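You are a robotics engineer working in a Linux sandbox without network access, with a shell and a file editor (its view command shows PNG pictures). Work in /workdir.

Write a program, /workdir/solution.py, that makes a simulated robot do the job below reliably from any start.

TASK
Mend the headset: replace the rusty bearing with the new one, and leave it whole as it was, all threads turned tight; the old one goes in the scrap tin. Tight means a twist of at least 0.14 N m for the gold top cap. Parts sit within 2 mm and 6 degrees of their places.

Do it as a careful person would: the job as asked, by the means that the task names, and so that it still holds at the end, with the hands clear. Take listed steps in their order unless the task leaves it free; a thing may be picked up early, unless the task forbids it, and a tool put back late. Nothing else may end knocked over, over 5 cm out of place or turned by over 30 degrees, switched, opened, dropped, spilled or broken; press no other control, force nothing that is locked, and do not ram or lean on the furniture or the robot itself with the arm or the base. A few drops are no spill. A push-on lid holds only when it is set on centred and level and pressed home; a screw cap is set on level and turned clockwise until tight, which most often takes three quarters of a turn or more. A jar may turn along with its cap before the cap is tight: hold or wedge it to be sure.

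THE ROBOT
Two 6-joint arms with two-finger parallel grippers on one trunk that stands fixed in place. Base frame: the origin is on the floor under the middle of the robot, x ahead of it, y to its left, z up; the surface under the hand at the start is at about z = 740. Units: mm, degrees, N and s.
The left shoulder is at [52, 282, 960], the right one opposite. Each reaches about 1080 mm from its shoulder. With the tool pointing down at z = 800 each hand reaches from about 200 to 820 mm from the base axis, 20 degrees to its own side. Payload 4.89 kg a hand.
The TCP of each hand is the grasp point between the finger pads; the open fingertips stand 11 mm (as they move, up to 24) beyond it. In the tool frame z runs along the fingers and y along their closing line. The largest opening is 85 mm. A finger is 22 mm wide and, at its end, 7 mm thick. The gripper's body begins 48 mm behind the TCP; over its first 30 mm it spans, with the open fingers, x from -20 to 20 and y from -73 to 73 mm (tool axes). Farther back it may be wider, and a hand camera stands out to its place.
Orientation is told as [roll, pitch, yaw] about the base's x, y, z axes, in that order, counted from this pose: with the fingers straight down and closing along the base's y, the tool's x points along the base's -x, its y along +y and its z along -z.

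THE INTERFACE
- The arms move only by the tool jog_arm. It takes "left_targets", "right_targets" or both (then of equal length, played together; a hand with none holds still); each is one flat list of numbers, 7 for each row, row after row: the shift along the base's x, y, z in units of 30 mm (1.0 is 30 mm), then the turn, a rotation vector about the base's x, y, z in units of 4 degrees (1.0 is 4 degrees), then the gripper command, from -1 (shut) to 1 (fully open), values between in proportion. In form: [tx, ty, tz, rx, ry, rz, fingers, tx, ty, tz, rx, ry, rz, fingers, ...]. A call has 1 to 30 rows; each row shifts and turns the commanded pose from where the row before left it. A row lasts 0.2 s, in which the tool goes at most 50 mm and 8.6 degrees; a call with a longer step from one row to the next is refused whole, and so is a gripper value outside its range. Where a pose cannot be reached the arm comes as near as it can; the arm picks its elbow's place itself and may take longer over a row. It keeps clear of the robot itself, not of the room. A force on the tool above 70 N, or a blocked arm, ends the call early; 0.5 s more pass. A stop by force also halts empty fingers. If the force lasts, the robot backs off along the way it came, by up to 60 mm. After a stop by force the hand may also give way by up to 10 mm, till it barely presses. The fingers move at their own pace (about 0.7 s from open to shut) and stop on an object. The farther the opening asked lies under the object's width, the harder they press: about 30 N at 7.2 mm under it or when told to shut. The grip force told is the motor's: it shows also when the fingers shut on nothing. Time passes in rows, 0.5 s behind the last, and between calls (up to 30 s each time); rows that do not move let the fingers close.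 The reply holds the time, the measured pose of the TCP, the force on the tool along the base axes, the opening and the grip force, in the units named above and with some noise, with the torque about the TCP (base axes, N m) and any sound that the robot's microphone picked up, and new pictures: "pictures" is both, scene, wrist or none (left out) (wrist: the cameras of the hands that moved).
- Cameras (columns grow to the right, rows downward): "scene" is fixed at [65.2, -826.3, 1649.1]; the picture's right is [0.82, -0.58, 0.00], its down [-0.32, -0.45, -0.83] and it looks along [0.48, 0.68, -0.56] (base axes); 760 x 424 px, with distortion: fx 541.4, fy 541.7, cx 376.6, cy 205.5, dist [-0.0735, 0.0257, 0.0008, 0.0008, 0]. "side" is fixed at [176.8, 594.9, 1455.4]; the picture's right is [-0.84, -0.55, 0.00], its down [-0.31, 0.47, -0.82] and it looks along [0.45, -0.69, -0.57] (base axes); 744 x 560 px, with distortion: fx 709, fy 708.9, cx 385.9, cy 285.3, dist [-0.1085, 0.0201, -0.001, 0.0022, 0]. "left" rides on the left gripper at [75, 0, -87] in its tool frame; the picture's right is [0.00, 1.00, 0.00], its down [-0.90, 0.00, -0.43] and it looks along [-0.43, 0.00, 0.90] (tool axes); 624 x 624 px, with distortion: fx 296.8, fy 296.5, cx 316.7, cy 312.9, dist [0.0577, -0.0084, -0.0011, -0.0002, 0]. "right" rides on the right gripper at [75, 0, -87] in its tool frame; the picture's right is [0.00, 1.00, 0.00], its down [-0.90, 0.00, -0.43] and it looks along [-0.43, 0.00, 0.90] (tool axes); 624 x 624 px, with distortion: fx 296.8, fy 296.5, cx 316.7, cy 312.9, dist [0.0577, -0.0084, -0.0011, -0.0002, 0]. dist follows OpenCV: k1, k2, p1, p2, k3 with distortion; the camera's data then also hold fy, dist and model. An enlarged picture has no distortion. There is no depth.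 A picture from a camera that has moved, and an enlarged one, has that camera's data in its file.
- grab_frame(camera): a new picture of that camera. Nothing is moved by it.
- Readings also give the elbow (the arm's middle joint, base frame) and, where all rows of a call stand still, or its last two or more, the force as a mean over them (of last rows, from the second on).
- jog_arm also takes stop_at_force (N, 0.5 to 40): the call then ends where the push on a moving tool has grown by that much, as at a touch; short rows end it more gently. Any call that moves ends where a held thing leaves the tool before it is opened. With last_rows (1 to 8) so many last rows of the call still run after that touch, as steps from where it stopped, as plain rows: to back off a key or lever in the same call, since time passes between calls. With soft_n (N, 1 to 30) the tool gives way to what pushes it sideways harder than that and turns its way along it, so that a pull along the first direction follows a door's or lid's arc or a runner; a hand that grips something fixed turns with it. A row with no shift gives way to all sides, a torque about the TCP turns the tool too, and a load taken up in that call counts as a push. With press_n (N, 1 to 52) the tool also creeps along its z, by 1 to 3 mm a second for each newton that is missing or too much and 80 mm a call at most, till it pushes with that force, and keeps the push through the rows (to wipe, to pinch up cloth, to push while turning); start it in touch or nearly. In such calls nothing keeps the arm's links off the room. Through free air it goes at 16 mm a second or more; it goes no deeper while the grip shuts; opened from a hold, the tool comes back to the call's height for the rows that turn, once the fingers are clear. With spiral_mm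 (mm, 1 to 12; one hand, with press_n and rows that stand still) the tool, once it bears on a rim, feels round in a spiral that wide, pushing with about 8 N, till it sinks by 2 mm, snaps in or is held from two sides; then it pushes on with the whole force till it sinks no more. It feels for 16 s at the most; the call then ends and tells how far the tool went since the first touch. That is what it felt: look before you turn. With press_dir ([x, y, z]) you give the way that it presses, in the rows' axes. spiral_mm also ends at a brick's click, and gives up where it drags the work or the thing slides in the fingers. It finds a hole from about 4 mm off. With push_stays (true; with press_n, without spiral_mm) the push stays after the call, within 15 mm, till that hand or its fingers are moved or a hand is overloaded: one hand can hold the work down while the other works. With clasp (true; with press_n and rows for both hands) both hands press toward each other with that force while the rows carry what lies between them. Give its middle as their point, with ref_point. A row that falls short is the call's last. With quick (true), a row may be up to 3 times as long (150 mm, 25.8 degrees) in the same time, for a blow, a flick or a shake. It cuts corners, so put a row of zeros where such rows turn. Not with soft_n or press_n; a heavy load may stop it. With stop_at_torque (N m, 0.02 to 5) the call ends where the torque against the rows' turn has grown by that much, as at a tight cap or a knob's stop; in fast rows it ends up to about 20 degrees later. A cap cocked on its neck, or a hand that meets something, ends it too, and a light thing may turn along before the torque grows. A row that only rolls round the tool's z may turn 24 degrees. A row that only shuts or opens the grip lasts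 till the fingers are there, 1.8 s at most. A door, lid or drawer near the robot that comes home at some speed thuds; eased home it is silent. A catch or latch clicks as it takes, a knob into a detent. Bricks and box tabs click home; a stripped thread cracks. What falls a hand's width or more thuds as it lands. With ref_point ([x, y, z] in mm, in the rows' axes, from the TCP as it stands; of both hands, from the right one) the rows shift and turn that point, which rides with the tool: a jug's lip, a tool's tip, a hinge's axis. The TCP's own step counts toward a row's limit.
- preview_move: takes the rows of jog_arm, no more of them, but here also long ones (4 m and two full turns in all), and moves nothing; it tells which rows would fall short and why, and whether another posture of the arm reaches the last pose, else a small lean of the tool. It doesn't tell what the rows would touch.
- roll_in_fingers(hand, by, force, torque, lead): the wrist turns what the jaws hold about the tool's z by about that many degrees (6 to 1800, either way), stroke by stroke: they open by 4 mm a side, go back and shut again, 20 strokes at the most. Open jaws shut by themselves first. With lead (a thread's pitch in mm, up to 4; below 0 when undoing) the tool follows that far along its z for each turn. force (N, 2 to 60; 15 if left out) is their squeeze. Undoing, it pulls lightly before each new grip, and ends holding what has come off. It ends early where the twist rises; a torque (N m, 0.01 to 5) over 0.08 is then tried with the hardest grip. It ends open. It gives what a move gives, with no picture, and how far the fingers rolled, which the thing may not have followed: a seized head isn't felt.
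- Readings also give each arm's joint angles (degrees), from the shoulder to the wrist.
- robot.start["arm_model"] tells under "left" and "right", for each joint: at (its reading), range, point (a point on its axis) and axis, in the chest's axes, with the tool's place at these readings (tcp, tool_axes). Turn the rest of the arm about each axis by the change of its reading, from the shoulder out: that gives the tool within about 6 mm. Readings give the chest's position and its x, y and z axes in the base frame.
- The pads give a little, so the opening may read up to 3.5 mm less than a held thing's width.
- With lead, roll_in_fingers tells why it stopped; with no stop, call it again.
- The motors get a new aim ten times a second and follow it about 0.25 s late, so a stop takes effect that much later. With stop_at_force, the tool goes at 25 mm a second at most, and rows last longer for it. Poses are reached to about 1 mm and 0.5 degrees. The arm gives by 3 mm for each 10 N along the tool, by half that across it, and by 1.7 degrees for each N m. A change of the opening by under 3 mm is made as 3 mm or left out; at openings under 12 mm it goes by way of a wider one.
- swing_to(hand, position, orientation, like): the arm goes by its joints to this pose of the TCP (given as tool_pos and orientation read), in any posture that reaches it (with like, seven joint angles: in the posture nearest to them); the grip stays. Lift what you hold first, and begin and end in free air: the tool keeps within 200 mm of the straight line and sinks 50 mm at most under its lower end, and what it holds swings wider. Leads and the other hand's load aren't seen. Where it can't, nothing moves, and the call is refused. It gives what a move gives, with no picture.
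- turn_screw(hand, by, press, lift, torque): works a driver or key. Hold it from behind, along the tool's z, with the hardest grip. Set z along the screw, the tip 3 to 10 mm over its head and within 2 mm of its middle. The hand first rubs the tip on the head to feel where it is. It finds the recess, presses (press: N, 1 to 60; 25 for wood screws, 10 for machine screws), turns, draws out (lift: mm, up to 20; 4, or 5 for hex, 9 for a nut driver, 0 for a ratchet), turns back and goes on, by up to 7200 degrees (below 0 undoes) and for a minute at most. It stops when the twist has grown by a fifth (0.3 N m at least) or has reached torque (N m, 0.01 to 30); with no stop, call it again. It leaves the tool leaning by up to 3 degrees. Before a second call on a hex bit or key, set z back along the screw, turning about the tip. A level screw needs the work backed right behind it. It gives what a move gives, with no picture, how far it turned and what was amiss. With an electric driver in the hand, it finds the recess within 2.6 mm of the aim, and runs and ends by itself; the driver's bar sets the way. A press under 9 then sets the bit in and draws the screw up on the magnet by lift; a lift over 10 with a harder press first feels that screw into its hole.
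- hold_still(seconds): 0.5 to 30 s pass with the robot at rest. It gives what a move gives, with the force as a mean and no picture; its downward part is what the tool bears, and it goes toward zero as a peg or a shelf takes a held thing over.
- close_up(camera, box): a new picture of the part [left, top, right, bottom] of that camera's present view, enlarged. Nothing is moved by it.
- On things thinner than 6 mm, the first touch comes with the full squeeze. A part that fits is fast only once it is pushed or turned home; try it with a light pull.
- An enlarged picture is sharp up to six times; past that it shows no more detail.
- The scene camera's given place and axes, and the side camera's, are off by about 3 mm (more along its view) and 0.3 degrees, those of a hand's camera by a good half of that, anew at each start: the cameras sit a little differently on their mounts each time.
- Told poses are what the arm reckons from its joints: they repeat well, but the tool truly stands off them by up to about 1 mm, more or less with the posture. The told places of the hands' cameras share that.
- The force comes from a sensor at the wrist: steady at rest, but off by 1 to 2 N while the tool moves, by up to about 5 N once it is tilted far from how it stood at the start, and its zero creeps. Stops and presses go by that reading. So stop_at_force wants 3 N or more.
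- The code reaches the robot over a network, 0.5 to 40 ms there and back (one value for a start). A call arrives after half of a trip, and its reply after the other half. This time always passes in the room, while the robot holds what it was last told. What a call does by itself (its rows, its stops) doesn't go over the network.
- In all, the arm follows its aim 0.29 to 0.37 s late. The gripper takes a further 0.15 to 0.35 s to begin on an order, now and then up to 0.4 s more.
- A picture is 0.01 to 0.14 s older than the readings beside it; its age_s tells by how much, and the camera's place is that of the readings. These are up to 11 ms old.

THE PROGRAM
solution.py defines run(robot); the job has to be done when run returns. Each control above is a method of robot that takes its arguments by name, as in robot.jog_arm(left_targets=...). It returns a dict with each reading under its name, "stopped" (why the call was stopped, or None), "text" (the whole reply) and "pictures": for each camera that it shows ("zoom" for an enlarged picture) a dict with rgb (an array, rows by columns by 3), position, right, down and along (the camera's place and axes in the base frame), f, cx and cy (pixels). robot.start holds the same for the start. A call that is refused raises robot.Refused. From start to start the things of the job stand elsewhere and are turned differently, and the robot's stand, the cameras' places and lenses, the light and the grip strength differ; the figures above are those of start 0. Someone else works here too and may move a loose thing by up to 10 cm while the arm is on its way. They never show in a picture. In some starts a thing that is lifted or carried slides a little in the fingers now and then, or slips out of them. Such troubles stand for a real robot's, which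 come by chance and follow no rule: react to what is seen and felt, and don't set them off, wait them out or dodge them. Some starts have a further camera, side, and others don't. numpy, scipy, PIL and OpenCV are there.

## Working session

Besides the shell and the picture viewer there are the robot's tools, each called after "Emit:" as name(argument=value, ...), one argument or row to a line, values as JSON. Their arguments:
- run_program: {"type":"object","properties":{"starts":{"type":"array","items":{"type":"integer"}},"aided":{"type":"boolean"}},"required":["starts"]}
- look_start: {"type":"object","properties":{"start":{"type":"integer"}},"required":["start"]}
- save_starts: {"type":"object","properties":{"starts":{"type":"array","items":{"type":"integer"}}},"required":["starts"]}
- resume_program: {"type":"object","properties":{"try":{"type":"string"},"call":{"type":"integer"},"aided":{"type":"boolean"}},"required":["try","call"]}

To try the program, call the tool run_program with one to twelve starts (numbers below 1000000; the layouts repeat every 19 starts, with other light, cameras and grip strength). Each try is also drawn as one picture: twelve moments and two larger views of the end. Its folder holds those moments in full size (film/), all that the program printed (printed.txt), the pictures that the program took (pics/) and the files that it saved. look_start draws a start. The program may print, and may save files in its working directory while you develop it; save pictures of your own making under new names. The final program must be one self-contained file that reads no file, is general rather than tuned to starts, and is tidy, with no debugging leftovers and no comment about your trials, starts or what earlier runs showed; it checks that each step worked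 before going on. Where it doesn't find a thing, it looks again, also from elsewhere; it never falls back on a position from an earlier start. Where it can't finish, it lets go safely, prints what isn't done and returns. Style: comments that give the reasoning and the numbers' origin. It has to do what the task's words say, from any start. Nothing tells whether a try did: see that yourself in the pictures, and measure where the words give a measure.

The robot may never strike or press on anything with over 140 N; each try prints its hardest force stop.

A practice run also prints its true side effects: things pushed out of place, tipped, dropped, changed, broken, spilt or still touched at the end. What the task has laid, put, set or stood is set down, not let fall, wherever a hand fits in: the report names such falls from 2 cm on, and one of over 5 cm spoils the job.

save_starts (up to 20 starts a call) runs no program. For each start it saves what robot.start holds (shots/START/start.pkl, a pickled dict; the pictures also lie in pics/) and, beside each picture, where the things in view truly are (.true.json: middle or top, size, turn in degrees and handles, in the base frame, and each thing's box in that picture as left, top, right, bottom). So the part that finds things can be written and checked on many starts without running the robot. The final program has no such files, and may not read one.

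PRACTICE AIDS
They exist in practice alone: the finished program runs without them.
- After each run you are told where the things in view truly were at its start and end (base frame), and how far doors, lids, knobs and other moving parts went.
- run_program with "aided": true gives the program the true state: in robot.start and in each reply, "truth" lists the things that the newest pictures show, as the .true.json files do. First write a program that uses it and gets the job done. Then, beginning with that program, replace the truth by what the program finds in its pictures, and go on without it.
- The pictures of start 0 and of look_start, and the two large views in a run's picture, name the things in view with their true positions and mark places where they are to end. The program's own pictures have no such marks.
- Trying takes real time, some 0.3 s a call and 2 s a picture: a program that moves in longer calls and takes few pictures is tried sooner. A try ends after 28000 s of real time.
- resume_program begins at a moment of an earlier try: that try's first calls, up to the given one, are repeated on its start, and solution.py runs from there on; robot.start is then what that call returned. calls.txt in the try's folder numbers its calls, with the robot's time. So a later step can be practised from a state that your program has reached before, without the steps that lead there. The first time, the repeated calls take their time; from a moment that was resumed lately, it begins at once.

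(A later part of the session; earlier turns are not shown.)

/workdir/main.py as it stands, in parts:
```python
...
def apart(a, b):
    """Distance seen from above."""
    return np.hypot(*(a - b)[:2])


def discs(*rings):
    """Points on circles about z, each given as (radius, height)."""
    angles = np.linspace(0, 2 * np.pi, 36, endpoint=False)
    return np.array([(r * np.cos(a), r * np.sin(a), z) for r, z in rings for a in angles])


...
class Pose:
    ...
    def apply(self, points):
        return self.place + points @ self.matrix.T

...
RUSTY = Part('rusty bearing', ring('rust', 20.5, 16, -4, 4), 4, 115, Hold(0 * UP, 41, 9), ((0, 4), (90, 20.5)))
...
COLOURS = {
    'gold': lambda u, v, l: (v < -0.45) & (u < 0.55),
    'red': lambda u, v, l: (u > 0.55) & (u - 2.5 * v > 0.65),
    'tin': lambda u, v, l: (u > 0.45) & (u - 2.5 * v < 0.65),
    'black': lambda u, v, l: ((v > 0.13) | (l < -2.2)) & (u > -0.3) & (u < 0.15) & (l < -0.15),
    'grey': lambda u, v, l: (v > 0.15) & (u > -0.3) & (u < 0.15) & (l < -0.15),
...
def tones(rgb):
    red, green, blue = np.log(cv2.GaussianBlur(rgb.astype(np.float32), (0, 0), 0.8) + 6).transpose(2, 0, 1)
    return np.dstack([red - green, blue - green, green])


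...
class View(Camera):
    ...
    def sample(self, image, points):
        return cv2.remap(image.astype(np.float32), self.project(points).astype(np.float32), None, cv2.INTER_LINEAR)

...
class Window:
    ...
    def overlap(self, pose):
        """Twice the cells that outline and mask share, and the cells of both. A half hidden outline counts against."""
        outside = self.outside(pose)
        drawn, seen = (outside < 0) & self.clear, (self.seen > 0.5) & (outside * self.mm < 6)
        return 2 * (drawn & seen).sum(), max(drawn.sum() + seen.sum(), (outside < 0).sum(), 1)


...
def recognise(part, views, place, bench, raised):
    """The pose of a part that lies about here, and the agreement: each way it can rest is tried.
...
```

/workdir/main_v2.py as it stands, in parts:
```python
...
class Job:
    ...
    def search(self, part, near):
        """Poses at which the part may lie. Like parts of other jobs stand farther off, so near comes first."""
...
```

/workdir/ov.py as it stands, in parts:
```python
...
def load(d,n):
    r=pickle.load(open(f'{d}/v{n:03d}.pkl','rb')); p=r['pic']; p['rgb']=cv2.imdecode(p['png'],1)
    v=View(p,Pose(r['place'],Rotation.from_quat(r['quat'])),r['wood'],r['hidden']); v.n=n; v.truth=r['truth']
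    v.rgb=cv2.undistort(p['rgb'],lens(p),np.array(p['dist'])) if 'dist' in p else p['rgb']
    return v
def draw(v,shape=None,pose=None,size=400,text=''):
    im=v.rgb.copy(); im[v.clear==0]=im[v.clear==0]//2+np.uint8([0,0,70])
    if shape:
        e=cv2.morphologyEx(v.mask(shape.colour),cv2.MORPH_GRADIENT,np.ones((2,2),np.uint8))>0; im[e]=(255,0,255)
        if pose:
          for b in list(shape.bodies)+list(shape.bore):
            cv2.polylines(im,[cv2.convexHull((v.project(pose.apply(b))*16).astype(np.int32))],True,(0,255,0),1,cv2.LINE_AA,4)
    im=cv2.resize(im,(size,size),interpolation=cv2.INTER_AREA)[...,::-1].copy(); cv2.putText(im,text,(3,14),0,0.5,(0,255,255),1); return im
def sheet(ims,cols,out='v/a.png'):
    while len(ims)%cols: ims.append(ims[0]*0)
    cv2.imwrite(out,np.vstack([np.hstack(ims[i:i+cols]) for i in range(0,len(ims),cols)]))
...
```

```bash
cd /workdir && grep '= recognise rusty' runs/025_start76/log.txt | head -7 | cut -c1-150;  grep '= recognise rusty' runs/025_start82/log.txt | head -5 | cut -c1-150; grep '= recognise rusty' runs/023_start63/log.txt | cut -c1-150
```

```text
 263.6 c158      = recognise rusty bearing (<[ 682.1 -104.2  796.1] yaw105.9 tilt90.0> 0.68) v19 TRUE [ 678. -126.  748.] yaw0.0 tilt0
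 263.6 c159      = recognise rusty bearing (<[ 674.8 -124.5  765.8] yaw-15.1 tilt0.0> 0.67) v20 TRUE [ 678. -126.  748.] yaw0.0 tilt0
 263.6 c160      = recognise rusty bearing (<[ 863.4 -316.   744.6] yaw9.3 tilt0.0> -0.06) v21 TRUE [ 678. -126.  748.] yaw0.0 tilt0
 263.6 c161      = recognise rusty bearing (<[ 713.  -330.9  744.6] yaw19.3 tilt0.0> 0.12) v22 TRUE [ 678. -126.  748.] yaw0.0 tilt0
 274.0 c166      = recognise rusty bearing (<[ 683.1 -101.9  761.1] yaw35.8 tilt90.0> 0.57) v23 v24 TRUE [ 678. -126.  748.] yaw0.0 tilt0
 281.6 c170      = recognise rusty bearing (<[ 676.5 -126.   756.2] yaw15.4 tilt0.0> 0.77) v25 v26 TRUE [ 678. -126.  748.] yaw0.0 tilt0
 287.4 c173      = recognise rusty bearing (<[ 682.8 -122.9  796.1] yaw120.0 tilt90.0> 0.76) v28 TRUE [ 678. -126.  748.] yaw0.0 tilt0
 294.1 c186      = recognise rusty bearing (<[ 637.2 -355.   795.7] yaw72.3 tilt90.0> 0.70) v33 TRUE [ 628. -373.  748.] yaw-1.0 tilt0
 294.1 c187      = recognise rusty bearing (<[ 624.7 -372.5  755.8] yaw-4.4 tilt0.0> 0.80) v34 TRUE [ 628. -373.  748.] yaw-1.0 tilt0
 294.1 c188      = recognise rusty bearing (<[ 627.1 -372.7  744.2] yaw-0.3 tilt0.0> 0.79) v35 TRUE [ 628. -373.  748.] yaw-1.0 tilt0
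 294.1 c189      = recognise rusty bearing (<[ 655.1 -575.9  744.2] yaw-16.8 tilt0.0> 0.09) v36 TRUE [ 628. -373.  748.] yaw-1.0 tilt0
 302.5 c194      = recognise rusty bearing (<[ 624.2 -375.1  756.4] yaw1.3 tilt0.0> 0.71) v37 v38 TRUE [ 628. -373.  748.] yaw-1.0 tilt0
 339.1 c229      = recognise rusty bearing (<[ 629.8 -382.7  754.1] yaw2.6 tilt0.0> 0.80) v77 TRUE [ 631. -383.  748.] yaw4.0 tilt0
 339.1 c230      = recognise rusty bearing (<[ 702.5 -332.4  744.3] yaw-7.4 tilt0.0> 0.00) v78 TRUE [ 631. -383.  748.] yaw4.0 tilt0
 339.1 c231      = recognise rusty bearing (<[ 658.1 -572.7  744.3] yaw77.8 tilt0.0> 0.12) v79 TRUE [ 631. -383.  748.] yaw4.0 tilt0
 339.1 c232      = recognise rusty bearing (<[ 763.  -531.   795.8] yaw144.0 tilt90.0> 0.15) v80 TRUE [ 631. -383.  748.] yaw4.0 tilt0
 348.8 c237      = recognise rusty bearing (<[ 629.9 -382.4  750.4] yaw-0.8 tilt0.0> 0.90) v81 v82 TRUE [ 631. -383.  748.] yaw4.0 tilt0
```

```bash
cd /workdir && python3 - <<'E'
from ov import *
ims=[]
np.set_printoptions(suppress=True,precision=2,linewidth=200)
for d,ns,tp in [('runs/025_start76',[20,25,26],(678,-126,748)),('runs/025_start82',[35,37,38],(628,-373,748)),('runs/023_start63',[81,82],(631,-383,748))]:
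    for n in ns:
        v=load(d,n); po=Pose(tp); ims.append(draw(v,RUSTY.shape,po,330,str(n)))
        def tone(pts):
            return np.array([np.percentile(v.sample(v.tones[...,k],pts[None]),[10,50,90]) for k in range(3)]).ravel()
        print(n,'top',tone(po.apply(discs((18.2,4)))),'in',tone(po.apply(discs((6,-4),(11,-4)))),'out',tone(po.apply(discs((25,-4)))))
sheet(ims,4)
E
```

```text
20 top [ 0.03  0.2   0.35 -0.02  0.09  0.19 -0.95 -0.88 -0.76] in [ 0.53  0.57  0.64  0.23  0.25  0.26 -0.95 -0.84 -0.72] out [ 0.32  0.5   0.6   0.24  0.25  0.27 -1.05 -0.93 -0.77]
25 top [ 0.04  0.27  0.43 -0.05  0.03  0.16 -1.41 -1.04 -0.9 ] in [ 0.6   0.66  0.72  0.21  0.23  0.25 -1.19 -1.05 -0.95] out [ 0.07  0.65  0.68  0.13  0.23  0.25 -1.4  -1.24 -0.99]
26 top [ 0.01  0.31  0.53 -0.07  0.    0.19 -1.83 -0.82 -0.74] in [ 0.46  0.52  0.56  0.23  0.25  0.26 -0.89 -0.75 -0.69] out [ 0.01  0.51  0.6   0.18  0.24  0.27 -1.04 -0.95 -0.73]
35 top [ 0.03  0.15  0.34 -0.03  0.13  0.19 -0.83 -0.76 -0.58] in [ 0.54  0.64  0.69  0.24  0.25  0.26 -0.89 -0.79 -0.7 ] out [ 0.15  0.57  0.63  0.25  0.26  0.28 -1.04 -0.91 -0.31]
37 top [ 0.04  0.2   0.35 -0.02  0.09  0.18 -0.87 -0.81 -0.68] in [ 0.63  0.69  0.72  0.23  0.25  0.27 -1.01 -0.87 -0.8 ] out [ 0.43  0.64  0.68  0.24  0.25  0.28 -1.18 -0.99 -0.67]
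38 top [-0.01  0.12  0.34 -0.04  0.14  0.21 -0.78 -0.64 -0.6 ] in [ 0.49  0.54  0.56  0.25  0.26  0.27 -0.8  -0.63 -0.59] out [ 0.41  0.48  0.64  0.25  0.27  0.29 -1.02 -0.82 -0.53]
81 top [ 0.03  0.07  0.19  0.07  0.15  0.17 -1.05 -0.96 -0.9 ] in [ 0.65  0.7   0.74  0.22  0.24  0.26 -1.05 -0.93 -0.87] out [ 0.25  0.63  0.73  0.02  0.23  0.27 -1.36 -1.03 -0.64]
82 top [ 0.04  0.07  0.3   0.    0.16  0.18 -0.92 -0.87 -0.74] in [ 0.63  0.68  0.71  0.22  0.24  0.25 -0.99 -0.87 -0.82] out [ 0.32  0.64  0.69  0.09  0.24  0.26 -1.18 -1.02 -0.6 ]
```

View /workdir/v/a.png

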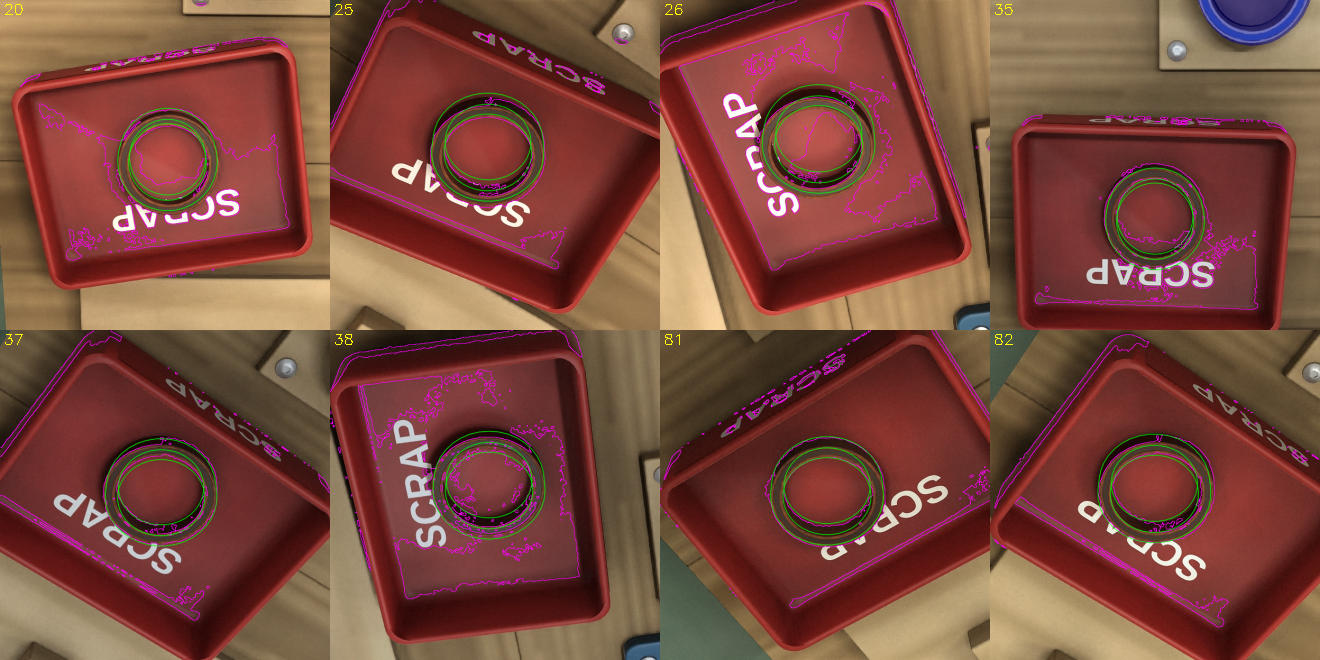

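```bash
cd /workdir && cat > t12.py <<'E'
from ov import *
import re
np.set_printoptions(suppress=True,precision=1,linewidth=200)
V={'old':lambda u, v, l: (u > -0.05) & (u < 0.52) & (u + v > 0.15) & (l < -0.6),
'a':lambda u, v, l: (u > -0.05) & (u < 0.52) & (u + v > 0.15) & (u+v<0.55) & (l < -0.6),
'b':lambda u, v, l: (u > -0.05) & (u < 0.52) & (u + v > 0.15) & (u+3*v<0.9) & (l < -0.55),
'c':lambda u, v, l: (u > -0.08) & (u < 0.55) & (u + v > 0.13) & (u+2*v<0.7) & (l < -0.5)}
cases=[]
for d in sorted(glob.glob('runs/02[2-5]_start*')):
    k=0
    if not os.path.exists(d+'/rec.txt'): continue
    for l in open(d+'/rec.txt'):
        r=eval(l)
        if 'rusty' in r[0] and len(r[1])==2:
            t=np.array(re.search(r'\[([^\]]*)\]',r[-1])[1].split(),float)
            if apart(t,np.array(r[2]))<10 and k<2: cases.append((d,r,t)); k+=1
for d,r,t in cases:
    vs=[load(d,n) for n in r[1]]; out=[]
    for k,f in V.items():
        COLOURS['rust']=f
        po,a=recognise(RUSTY,vs,np.array(r[2]),r[3],r[4]); out.append(f'{k} {a:.2f} {po.place-t} t{po.tilt:.0f}')
    print(d[-11:],*out,sep=' | ',flush=True)
E
sed -i 's/(outside \* self.mm < 6)/(outside * self.mm < 9)/' main.py; python3 t12.py
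```

```text
022_start35 | old 0.95 [-0.6  0.2  0.5] t0 | a 0.95 [-0.6  0.2  0.5] t0 | b 0.95 [-0.6  0.2  0.5] t0 | c 0.95 [-0.6  0.2  0.5] t0
022_start36 | old 0.94 [ 1.2  1.2 -0.1] t0 | a 0.94 [ 1.2  1.2 -0.1] t0 | b 0.94 [ 1.2  1.2 -0.1] t0 | c 0.94 [ 1.2  1.2 -0.1] t0
022_start43 | old 0.94 [0.5 0.7 0.3] t0 | a 0.94 [0.5 0.7 0.3] t0 | b 0.94 [0.5 0.6 0.3] t0 | c 0.94 [0.5 0.6 0.3] t0
023_start63 | old 0.91 [-1.1  0.6  2.4] t0 | a 0.89 [-0.8  0.6  2.4] t0 | b 0.91 [-0.8  0.6  2.3] t0 | c 0.92 [-0.7  0.5  2.2] t0
025_start76 | old 0.72 [-1.5  0.   8.2] t0 | a 0.83 [1.  1.1 2.9] t0 | b 0.84 [0.9 1.1 2.9] t0 | c 0.87 [0.9 0.9 2.8] t0
025_start76 | old 0.73 [-1.5 -0.   7.7] t0 | a 0.83 [0.8 0.9 2.7] t0 | b 0.85 [0.7 0.9 2.7] t0 | c 0.86 [0.7 0.8 2.6] t0
025_start82 | old 0.68 [-3.8 -2.1  8.4] t0 | a 0.74 [ 0.7  0.9 -1.5] t18 | b 0.81 [ 1.1  1.5 -3.8] t0 | c 0.83 [ 1.2  1.4 -3.8] t0
025_start82 | old 0.57 [-6.1 -3.1 11.6] t0 | a 0.48 [ 1.   1.4 -3.8] t0 | b 0.69 [ 1.   1.5 -3.8] t0 | c 0.84 [ 1.1  1.5 -3.8] t0
```

```bash
cd /workdir && wc -l main.py && sed -n 1,420p main.py
```

```text
1239 main.py
"""Replace the rusty bearing of a bicycle headset.

One arm does the job, guided by its wrist camera and by touch. It unscrews the cap, lays cap, stem,
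sleeve and cover on free bench, puts the rusty bearing in the tin and builds the stack up again on
the new bearing. Parts are found by fitting their outlines to colour masks; every height is counted
from a touch on the cap. A part that slips or has been moved is searched for and taken again.

Units are mm, degrees and N. The hand's frame equals the base frame when the fingers point down and
close along y: z runs from the fingers to the wrist and the camera sits on the -x side.
"""
from dataclasses import dataclass
from itertools import product

import cv2
import numpy as np
from scipy.ndimage import binary_erosion, binary_fill_holes
from scipy.spatial.transform import Rotation

AHEAD, LEFT, UP = np.eye(3)
LEVEL = Rotation.identity()


class Failure(Exception):
    """The job cannot go on."""


class Slipped(Exception):
    """The part has left the fingers, or never came into them."""


# ---------------------------------------------------------------------------------------- geometry

def turn(degrees, axis=UP):
    return Rotation.from_rotvec(degrees * axis, degrees=True)


def wrap(degrees):
    return (degrees + 180) % 360 - 180


def direction(vector):
    return np.degrees(np.arctan2(vector[1], vector[0]))


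def apart(a, b):
    """Distance seen from above."""
    return np.hypot(*(a - b)[:2])


def discs(*rings):
    """Points on circles about z, each given as (radius, height)."""
    angles = np.linspace(0, 2 * np.pi, 36, endpoint=False)
    return np.array([(r * np.cos(a), r * np.sin(a), z) for r, z in rings for a in angles])


def box(xs, ys, zs):
    return np.array([(x, y, z) for x in xs for y in ys for z in zs], float)


class Pose:
    def __init__(self, place, attitude=LEVEL):
        self.place, self.attitude = np.array(place, float), attitude
        self.matrix = attitude.as_matrix()
        self.axis = self.matrix[:, 2]

    def __mul__(self, other):
        return Pose(self.apply(other.place), self.attitude * other.attitude)

    def inv(self):
        return Pose(-self.place @ self.matrix, self.attitude.inv())

    def apply(self, points):
        return self.place + points @ self.matrix.T

    def shifted(self, by):
        return Pose(self.place + by, self.attitude)

    def at_height(self, z):
        return self.shifted((z - self.place[2]) * UP)

    @property
    def tilt(self):
        return np.degrees(np.arccos(np.clip(self.axis[2], -1, 1)))

    @property
    def yaw(self):
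        """The turn about z that remains when the tilt is undone."""
        _, _, z, w = self.attitude.as_quat()
        return wrap(2 * direction((w, z)))


def angle(a, b):
    """Between the attitudes of two poses."""
    return np.degrees((a.attitude * b.attitude.inv()).magnitude())


# --------------------------------------------------------------------------------------- the parts

class Shape:
    """What shows of a thing in its colour: convex bodies, less what is seen through all `bore` discs."""

    def __init__(self, colour, bodies, bore=()):
        self.colour, self.bodies, self.bore = colour, bodies, bore
        self.points = np.vstack(bodies)
        self.middle = (self.points.min(0) + self.points.max(0)) / 2
        self.radius = np.hypot(*(self.points - self.middle)[:, :2].T).max()


def ring(colour, radius, bore, *heights):
    return Shape(colour, [discs(*((radius, z) for z in heights))], [discs((bore, z)) for z in heights])


@dataclass(frozen=True, eq=False)
class Hold:
    """A round wall that the jaws can take."""
    middle: np.ndarray   # in the part's frame
    width: float
    depth: float         # how far the fingertips may reach past the middle
    gap: float = 0.8     # and how far they stay over the bench


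@dataclass(frozen=True, eq=False)
class Part:
    name: str
    shape: Shape   # about the middle of the part's own axis
    half: float    # half its height
    seat: float    # height of its middle over the bench when it is fitted
    hold: Hold
    rests: tuple   # (tilt, height of its middle) for each way it can lie
    underside: Shape = None   # what shows when it lies upside down, if that differs
    steel: np.ndarray = None  # points on bare steel that tell which way round it lies

    @property
    def width(self):
        return self.hold.width

    @property
    def bite(self):
        """Height of the fingertips over its middle when it is held upright."""
        return self.hold.middle[2] - self.hold.depth

    def shown(self, pose):
        return self.underside if self.underside and pose.tilt > 100 else self.shape


# The sizes are those of the real parts, measured in pictures from the side and between the jaws.
# Each part is held as deep as its neighbours in the stack allow, so that it may slide a little.
CAP = Part('gold top cap', Shape('gold', [discs((17, -1.2), (17, 7.7), (14.5, 9.7))]),
           9.7, 184.4, Hold(3.2 * UP, 34, 5.8, 3.5), ((0, 9.7), (0, 1.2), (29, 9.3), (180, 9.7), (90, 17)),
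           steel=discs((1, -9.2)))   # its stud
# The stem: collar, arm (along -x), handlebar clamp and pinch lug. It can also be held by its arm.
STEM = Part('stem', Shape('black', [discs((17.6, -19.5), (17.6, 19.5)),
                                    turn(90, LEFT).apply(discs((13.8, -17), (13.8, -60))),
                                    turn(90, AHEAD).apply(discs((18.3, -19.4), (18.3, 19.4))) - 69.5 * AHEAD,
                                    box((15, 25.5), (-8, 8), (-17, 17))]),
            20, 163, Hold(0 * UP, 36.5, 15), ((0, 20), (180, 20), (90, 19), (-90, 19)),
            steel=np.vstack([box((20, 22, 24), (-10.5, -12.5), (-10, 10)),   # bolt heads on one side of the lug
                             box((-86, -84, -82), (-14, 14), (-13.5, 13.5))]))   # and on the clamp
STEM_ARM = Hold(-34.5 * AHEAD, 28.4, 6)
SLEEVE = Part('red sleeve', ring('red', 17.05, 14.75, -7.5, 7.5),
              7.5, 135.5, Hold(0 * UP, 34.2, 6.3), ((0, 7.5), (90, 17)))
# The glossy cover's walls mirror the bench; only the faces that mirror the ceiling stand out.
COVER = Part('bearing cover', Shape('grey', [discs((22.7, 0.4), (17.3, 5.7))], [discs((14.6, 5.7))]),
             5.7, 122.3, Hold(-2.7 * UP, 45.4, 3.4), ((0, 5.7), (180, 5.7), (90, 22.7)), ring('grey', 22.7, 14.6, -5.7))
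# Both faces of a bearing are alike. Of the new one, the blue seal shows.
RUSTY = Part('rusty bearing', ring('rust', 20.5, 16, -4, 4), 4, 115, Hold(0 * UP, 41, 9), ((0, 4), (90, 20.5)))
NEW = Part('new bearing', ring('seal', 19.7, 17.6, 4), 4, 115, Hold(0 * UP, 41, 9), ((0, 4), (90, 20.5)))

TIN = Shape('tin', [np.vstack([discs((9, 0), (9, 28)) + c for c in box((-46, 46), (-33.5, 33.5), (0,))])])
TIN_WALLS = np.array([(-52.5, -40, 28), (52.5, -40, 28), (52.5, 40, 28), (-52.5, 40, 28)])
TIN_FLOOR = 4
PEGS = 35                              # the top of the peg boards' pegs, on which a fallen part may lie
BENCH = 740                            # as the task tells it; the touch on the cap then corrects it
TUBE_TOP, TUBE_RADIUS = 115, 23.5      # over the bench
STEERER_TOP, STEERER_WIDTH = 180, 28.6
PITCH, THREAD = 1.0, 4.5               # of the cap's thread: a loose cap stands higher by its length
CAP_TIPS = 186.2                       # fingertips 3 mm over the stem, or they would drag it round with the cap
TIGHT = 0.14 + 0.05                    # N m: what is asked, and room for the sensor's error


# ---------------------------------------------------------------------------------------- the hand

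REACH, WRIST = 920, 242   # from the arm's model: shoulder to wrist when stretched, and wrist to TCP
STROKE = 330              # of the last joint's 350 degrees
LEANS = (-50, 60)         # about y: beyond these the camera, or the box opposite it, would meet the bench
SWAY = 45                 # about x: beyond this the lower finger would
TOUCH_GIVE = 1.3          # fingers and pads give this much before a touch is felt


def fingertip(opening):
    """How far the fingertips stand beyond the TCP: they swing on 57 mm links, from 11 mm when wide open."""
    return np.sqrt(57.13 ** 2 - (opening / 2 - 4.93) ** 2) - 32.04


def hand_balls(opening):
    """Rows of (x, y, z, radius) that fill fingers, knuckles, body, wrist, camera and the box opposite it."""
    finger = [(-7.5, 3.5, 3.5, 3.5), (7.5, 3.5, 3.5, 3.5), (-6, 6, 20, 6), (6, 6, 20, 6),
              (0, 11, 38, 11), (0, 13, 65, 18)]
    return np.array([(x, side * (opening / 2 + y), z - fingertip(opening), r)
                     for x, y, z, r in finger for side in (-1, 1)]
                    + [(0, 0, 85, 38), (0, 0, 130, 45), (0, 0, 190, 48), (0, 0, WRIST, 58),
                       (-78, 0, 100, 26), (38, 0, 100, 24)])


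def hand_outline(opening):
    """Convex bodies that cover what the wrist camera sees of its own gripper."""
    w, tip = opening / 2, fingertip(opening)
    bodies = [box((-22, 60), (-60, 60), (51, 60))]
    for side in (-1, 1):
        bodies.append(box((-13, 30), (side * (w - 1), side * (w + 10)), (-tip - 1.5, 15)))
        bodies.append(np.vstack([box((-16, 30), (side * (w - 1), side * (w + 22)), (16 - tip,)),
                                 box((-23, 30), (side * min(w - 1, 12), side * 80), (52,))]))
    return bodies


# ------------------------------------------------------------------------------------------ vision

# Colours are told by u = log(red / green), v = log(blue / green) and l = log(green), each less the
# value for the bench's wood, which takes out exposure and colour cast. Typical (u, v): cap (0.13, -0.97),
# sleeve (1.33, -0.18), tin (0.8, 0.22), black parts (-0.13, 0.3), rust (0.35, -0.05), seal (-0.73, 0.88),
# or (-0.23, 0.5) from afar, head tube (-0.66, 0.25), its blue plate (-0.55, 0.53), green mat (-0.33, 0.18).
COLOURS = {
    'gold': lambda u, v, l: (v < -0.45) & (u < 0.55),
    'red': lambda u, v, l: (u > 0.55) & (u - 2.5 * v > 0.65),
    'tin': lambda u, v, l: (u > 0.45) & (u - 2.5 * v < 0.65),
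    'black': lambda u, v, l: ((v > 0.13) | (l < -2.2)) & (u > -0.3) & (u < 0.15) & (l < -0.15),
    'grey': lambda u, v, l: (v > 0.15) & (u > -0.3) & (u < 0.15) & (l < -0.15),
    'steel': lambda u, v, l: (v > 0.15) & (l > -0.15),
    'rust': lambda u, v, l: (u > -0.05) & (u < 0.52) & (u + v > 0.15) & (l < -0.6),
    'seal': lambda u, v, l: (v > 0.44) & (v > 0.28 - 0.65 * u) & (l > -1.9),
    'stand': lambda u, v, l: (u < -0.44) & (v > 0.1),
    'bench': lambda u, v, l: (np.hypot(u, v) < 0.13) | (np.hypot(u + 0.33, v - 0.18) < 0.1),
}
RECOGNISED = 0.7   # agreement of outline and mask: above 0.85 for a part in plain view


def tones(rgb):
    red, green, blue = np.log(cv2.GaussianBlur(rgb.astype(np.float32), (0, 0), 0.8) + 6).transpose(2, 0, 1)
    return np.dstack([red - green, blue - green, green])


def wood_tone(rgb):
    """The median of all that is bright and yellowish brown."""
    pixels = tones(rgb).reshape(-1, 3)
    u, v, l = pixels.T
    return np.median(pixels[(u > 0) & (u < 0.45) & (v < -0.2) & (v > -0.65) & (l > 4)], axis=0)


def lens(picture):
    return np.array([[picture['f'], 0, picture['cx']], [0, picture.get('fy', picture['f']), picture['cy']], [0, 0, 1]])


class Camera:
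    def __init__(self, matrix, pose):
        self.focal, self.eye, self.rays = matrix[0, 0], pose.place, matrix @ pose.matrix.T

    def project(self, points):
        q = (points - self.eye) @ self.rays.T
        return q[..., :2] / np.maximum(q[..., 2:], 10)

    def along_sight(self, point, z):
        """Where the line of sight through a point is at height z."""
        return self.eye + (point - self.eye) * (z - self.eye[2]) / (point[2] - self.eye[2])

    def pixels_per_mm(self, point):
        return self.focal / np.linalg.norm(point - self.eye)


class View(Camera):
    """A picture without distortion. Pixels on the `hidden` bodies count neither for nor against a part."""
    CELL = 2   # mm in a plan

    def __init__(self, picture, pose, wood, hidden):
        super().__init__(lens(picture), pose)
        rgb = picture['rgb']
        if 'dist' in picture:
            rgb = cv2.undistort(rgb, lens(picture), np.array(picture['dist']))
        self.tones = tones(rgb) - wood
        self.clear = np.ones(rgb.shape[:2], np.uint8)
        for body in hidden:
            cv2.fillConvexPoly(self.clear, cv2.convexHull(self.project(body).round().astype(np.int32)), 0)

    def mask(self, colour):
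        mask = COLOURS[colour](*self.tones.transpose(2, 0, 1)).astype(np.uint8)
        return (mask if colour in ('seal', 'steel') else cv2.medianBlur(mask, 5)) * self.clear

    def sample(self, image, points):
        return cv2.remap(image.astype(np.float32), self.project(points).astype(np.float32), None, cv2.INTER_LINEAR)

    def share(self, colour, points):
        return self.sample(self.mask(colour), points[None]).mean()

    def patches(self, shape, near, within):
        """Places at the height of `near` where a patch of the shape's colour and size stands out, best first."""
        steps = np.arange(-within - 2 * shape.radius, within + 2 * shape.radius, self.CELL)
        cells = near + np.dstack([*np.meshgrid(steps, steps), np.zeros((len(steps),) * 2)])
        plan = self.sample(self.mask(shape.colour), cells)
        size = int(1.6 * shape.radius / self.CELL)
        out = np.hypot(*np.mgrid[-size:size + 1, -size:size + 1]) * self.CELL / shape.radius
        inside, around = out < 1.1, (out > 1.25) & (out < 1.6)
        score = cv2.GaussianBlur(cv2.filter2D(plan, -1, inside / inside.sum() - around / around.sum()), (0, 0), 2)
        peaks = (score == cv2.dilate(score, np.ones((size, size)))) & (score > 0.03)
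        places = [np.average(cells, (0, 1), 1e-9 + plan * (np.linalg.norm(cells - peak, axis=2) < 1.3 * shape.radius))
                  for peak in cells[peaks][np.argsort(-score[peaks])]]
        return [place for place in places if apart(place, near) < within]


class Window:
    """The piece of a view round a shape, as a coarse grid on which the shape can be drawn quickly."""
    SIZE = 72
    GRID = np.mgrid[:SIZE, :SIZE][::-1].reshape(2, -1).astype(np.float32)

    def __init__(self, view, shape, pose):
        self.view, self.shape = view, shape
        pixels, per_mm = view.project(pose.apply(shape.points)), view.pixels_per_mm(pose.place)
        self.cell = (np.ptp(pixels, axis=0).max() + 30 * per_mm) / self.SIZE
        self.origin = (pixels.min(0) + pixels.max(0) - self.SIZE * self.cell) / 2
        self.mm = self.cell / per_mm
        at = (self.GRID.T * self.cell + self.origin).astype(np.float32).reshape(self.SIZE, self.SIZE, 2)
        clear, seen = (cv2.remap(cv2.GaussianBlur(image.astype(np.float32), (0, 0), self.cell / 2), at, None,
                                 cv2.INTER_LINEAR) for image in (view.clear, view.mask(shape.colour)))
        self.clear = clear > 0.97
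        self.seen = seen * self.clear
        if not shape.bore:   # holes in the mask are glare, lettering, contents or the stem's bores
            self.seen[binary_erosion(binary_fill_holes(self.seen > 0.25), iterations=2)] = 1

    def outside(self, pose):
        """How many cells each cell lies outside the shape's outline; negative inside."""
        def distance(body):
            corners = (self.view.project(pose.apply(body)) - self.origin) / self.cell
            hull = cv2.convexHull(corners.astype(np.float32))[:, 0]
            normals = (np.roll(hull, -1, 0) - hull)[:, ::-1] * np.float32([1, -1])
            normals /= np.linalg.norm(normals, axis=1, keepdims=True) + 1e-9
            return (normals @ self.GRID - (normals * hull).sum(1, keepdims=True)).max(0)

        outside = np.min([distance(body) for body in self.shape.bodies], axis=0)
        if self.shape.bore:
            outside = np.maximum(outside, -np.max([distance(end) for end in self.shape.bore], axis=0))
        return outside.reshape(self.SIZE, self.SIZE)

    def misfit(self, pose, blur):
        drawn = (0.5 - 0.5 * np.tanh(self.outside(pose) / 0.7)) * self.clear
        return cv2.GaussianBlur(drawn - self.seen, (0, 0), blur).ravel()

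    def overlap(self, pose):
        """Twice the cells that outline and mask share, and the cells of both. A half hidden outline counts against."""
        outside = self.outside(pose)
        drawn, seen = (outside < 0) & self.clear, (self.seen > 0.5) & (outside * self.mm < 9)
        return 2 * (drawn & seen).sum(), max(drawn.sum() + seen.sum(), (outside < 0).sum(), 1)


def fit(views, shape, pose, free, frame=LEVEL):
    """Move a shape onto its masks by damped least squares, from blurred to sharp.

    `free` names the ways it may move: along (x, y, z) and about (a, b, c) the axes of `frame`.
    Returns the pose and how well outlines and masks agree, from 0 to 1.
    """
    windows = [Window(view, shape, pose) for view in views]
    # Two degrees move a part's rim about as far as a millimetre does.
    ways = np.kron(np.diag([1, 2]), frame.as_matrix().T)[['xyzabc'.index(way) for way in free]]

    def moved(step):
        return Pose(pose.place + step[:3], Rotation.from_rotvec(step[3:], degrees=True) * pose.attitude)

    def misfit(at):
        return np.concatenate([window.misfit(at, blur) for window in windows])

    for blur in (3, 1, 0.3):
        for _ in range(10):
            error = misfit(pose)
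            slopes = np.array([misfit(moved(0.2 * way)) - error for way in ways]) / 0.2
            normal = slopes @ slopes.T
            step = -np.linalg.solve(normal + (1e-3 * blur * normal.trace() + 1e-6) * np.eye(len(ways)), slopes @ error)
            pose = moved(step / max(1, np.abs(step).max() / 5) @ ways)
            if np.abs(step).max() < 0.1 * blur:
                break
    return pose, np.divide(*np.sum([window.overlap(pose) for window in windows], axis=0))


def best(fits):
    return max(fits, key=lambda found: found[1])


def recognise(part, views, place, bench, raised):
    """The pose of a part that lies about here, and the agreement: each way it can rest is tried.

    It lies on the bench or on something that is `raised` that much at most.
    """
    def judge(pose, handicap=0.0):
        """The outline is shifted onto each view by itself, since the camera's told place is a little off."""
        shifted = [fit([view], part.shown(pose), pose, 'xy') for view in views]
        agreement = np.mean([overlap - apart(at.place, pose.place) / 100 for at, overlap in shifted])
        if part.steel is not None:   # each point on its upper side votes for or against
            marks = pose.apply(part.steel)
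            seen = np.mean([view.sample(view.mask('steel'), marks[None]) for view in views], axis=0)
            agreement += 0.2 * np.mean((seen - 0.3) * (marks[:, 2] > pose.place[2] - 3))
        return pose, agreement - handicap

    def settle(start, height):
        shape = part.shown(start)
        pose, _ = fit(views, shape, start, 'xyzc')
        lift = pose.place[2] - bench - height
        if not 3 < lift < raised:   # the bench's height is known better than the camera can tell it
            pose, _ = fit(views, shape, pose.at_height(bench + height + raised * (lift > 3)), 'xyc')
        yield judge(pose)
        if len(views) > 1:   # it may also lean on something
            pose, _ = fit(views, shape, pose, 'xyzabc')
            if -6 < pose.place[2] - bench - height < raised + 12:
                yield judge(pose, 0.04)

    fits = []
    for tilt, height in part.rests:
        attitudes = [turn(yaw) * turn(tilt, AHEAD) for yaw in range(0, 360, 15)]
        shape = part.shown(Pose(place, attitudes[0]))
        starts = [Pose(place - attitude.apply(shape.middle), attitude) for attitude in attitudes]
        window = Window(views[0], shape, starts[0])
        first = np.argmin([np.square(window.misfit(start, 3)).sum() for start in starts])
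        # A blurred outline tells its direction but hardly one end from the other.
        for back in (0, 12) if tilt % 180 or part is STEM else (0,):
            fits += settle(starts[first - back], height)
```

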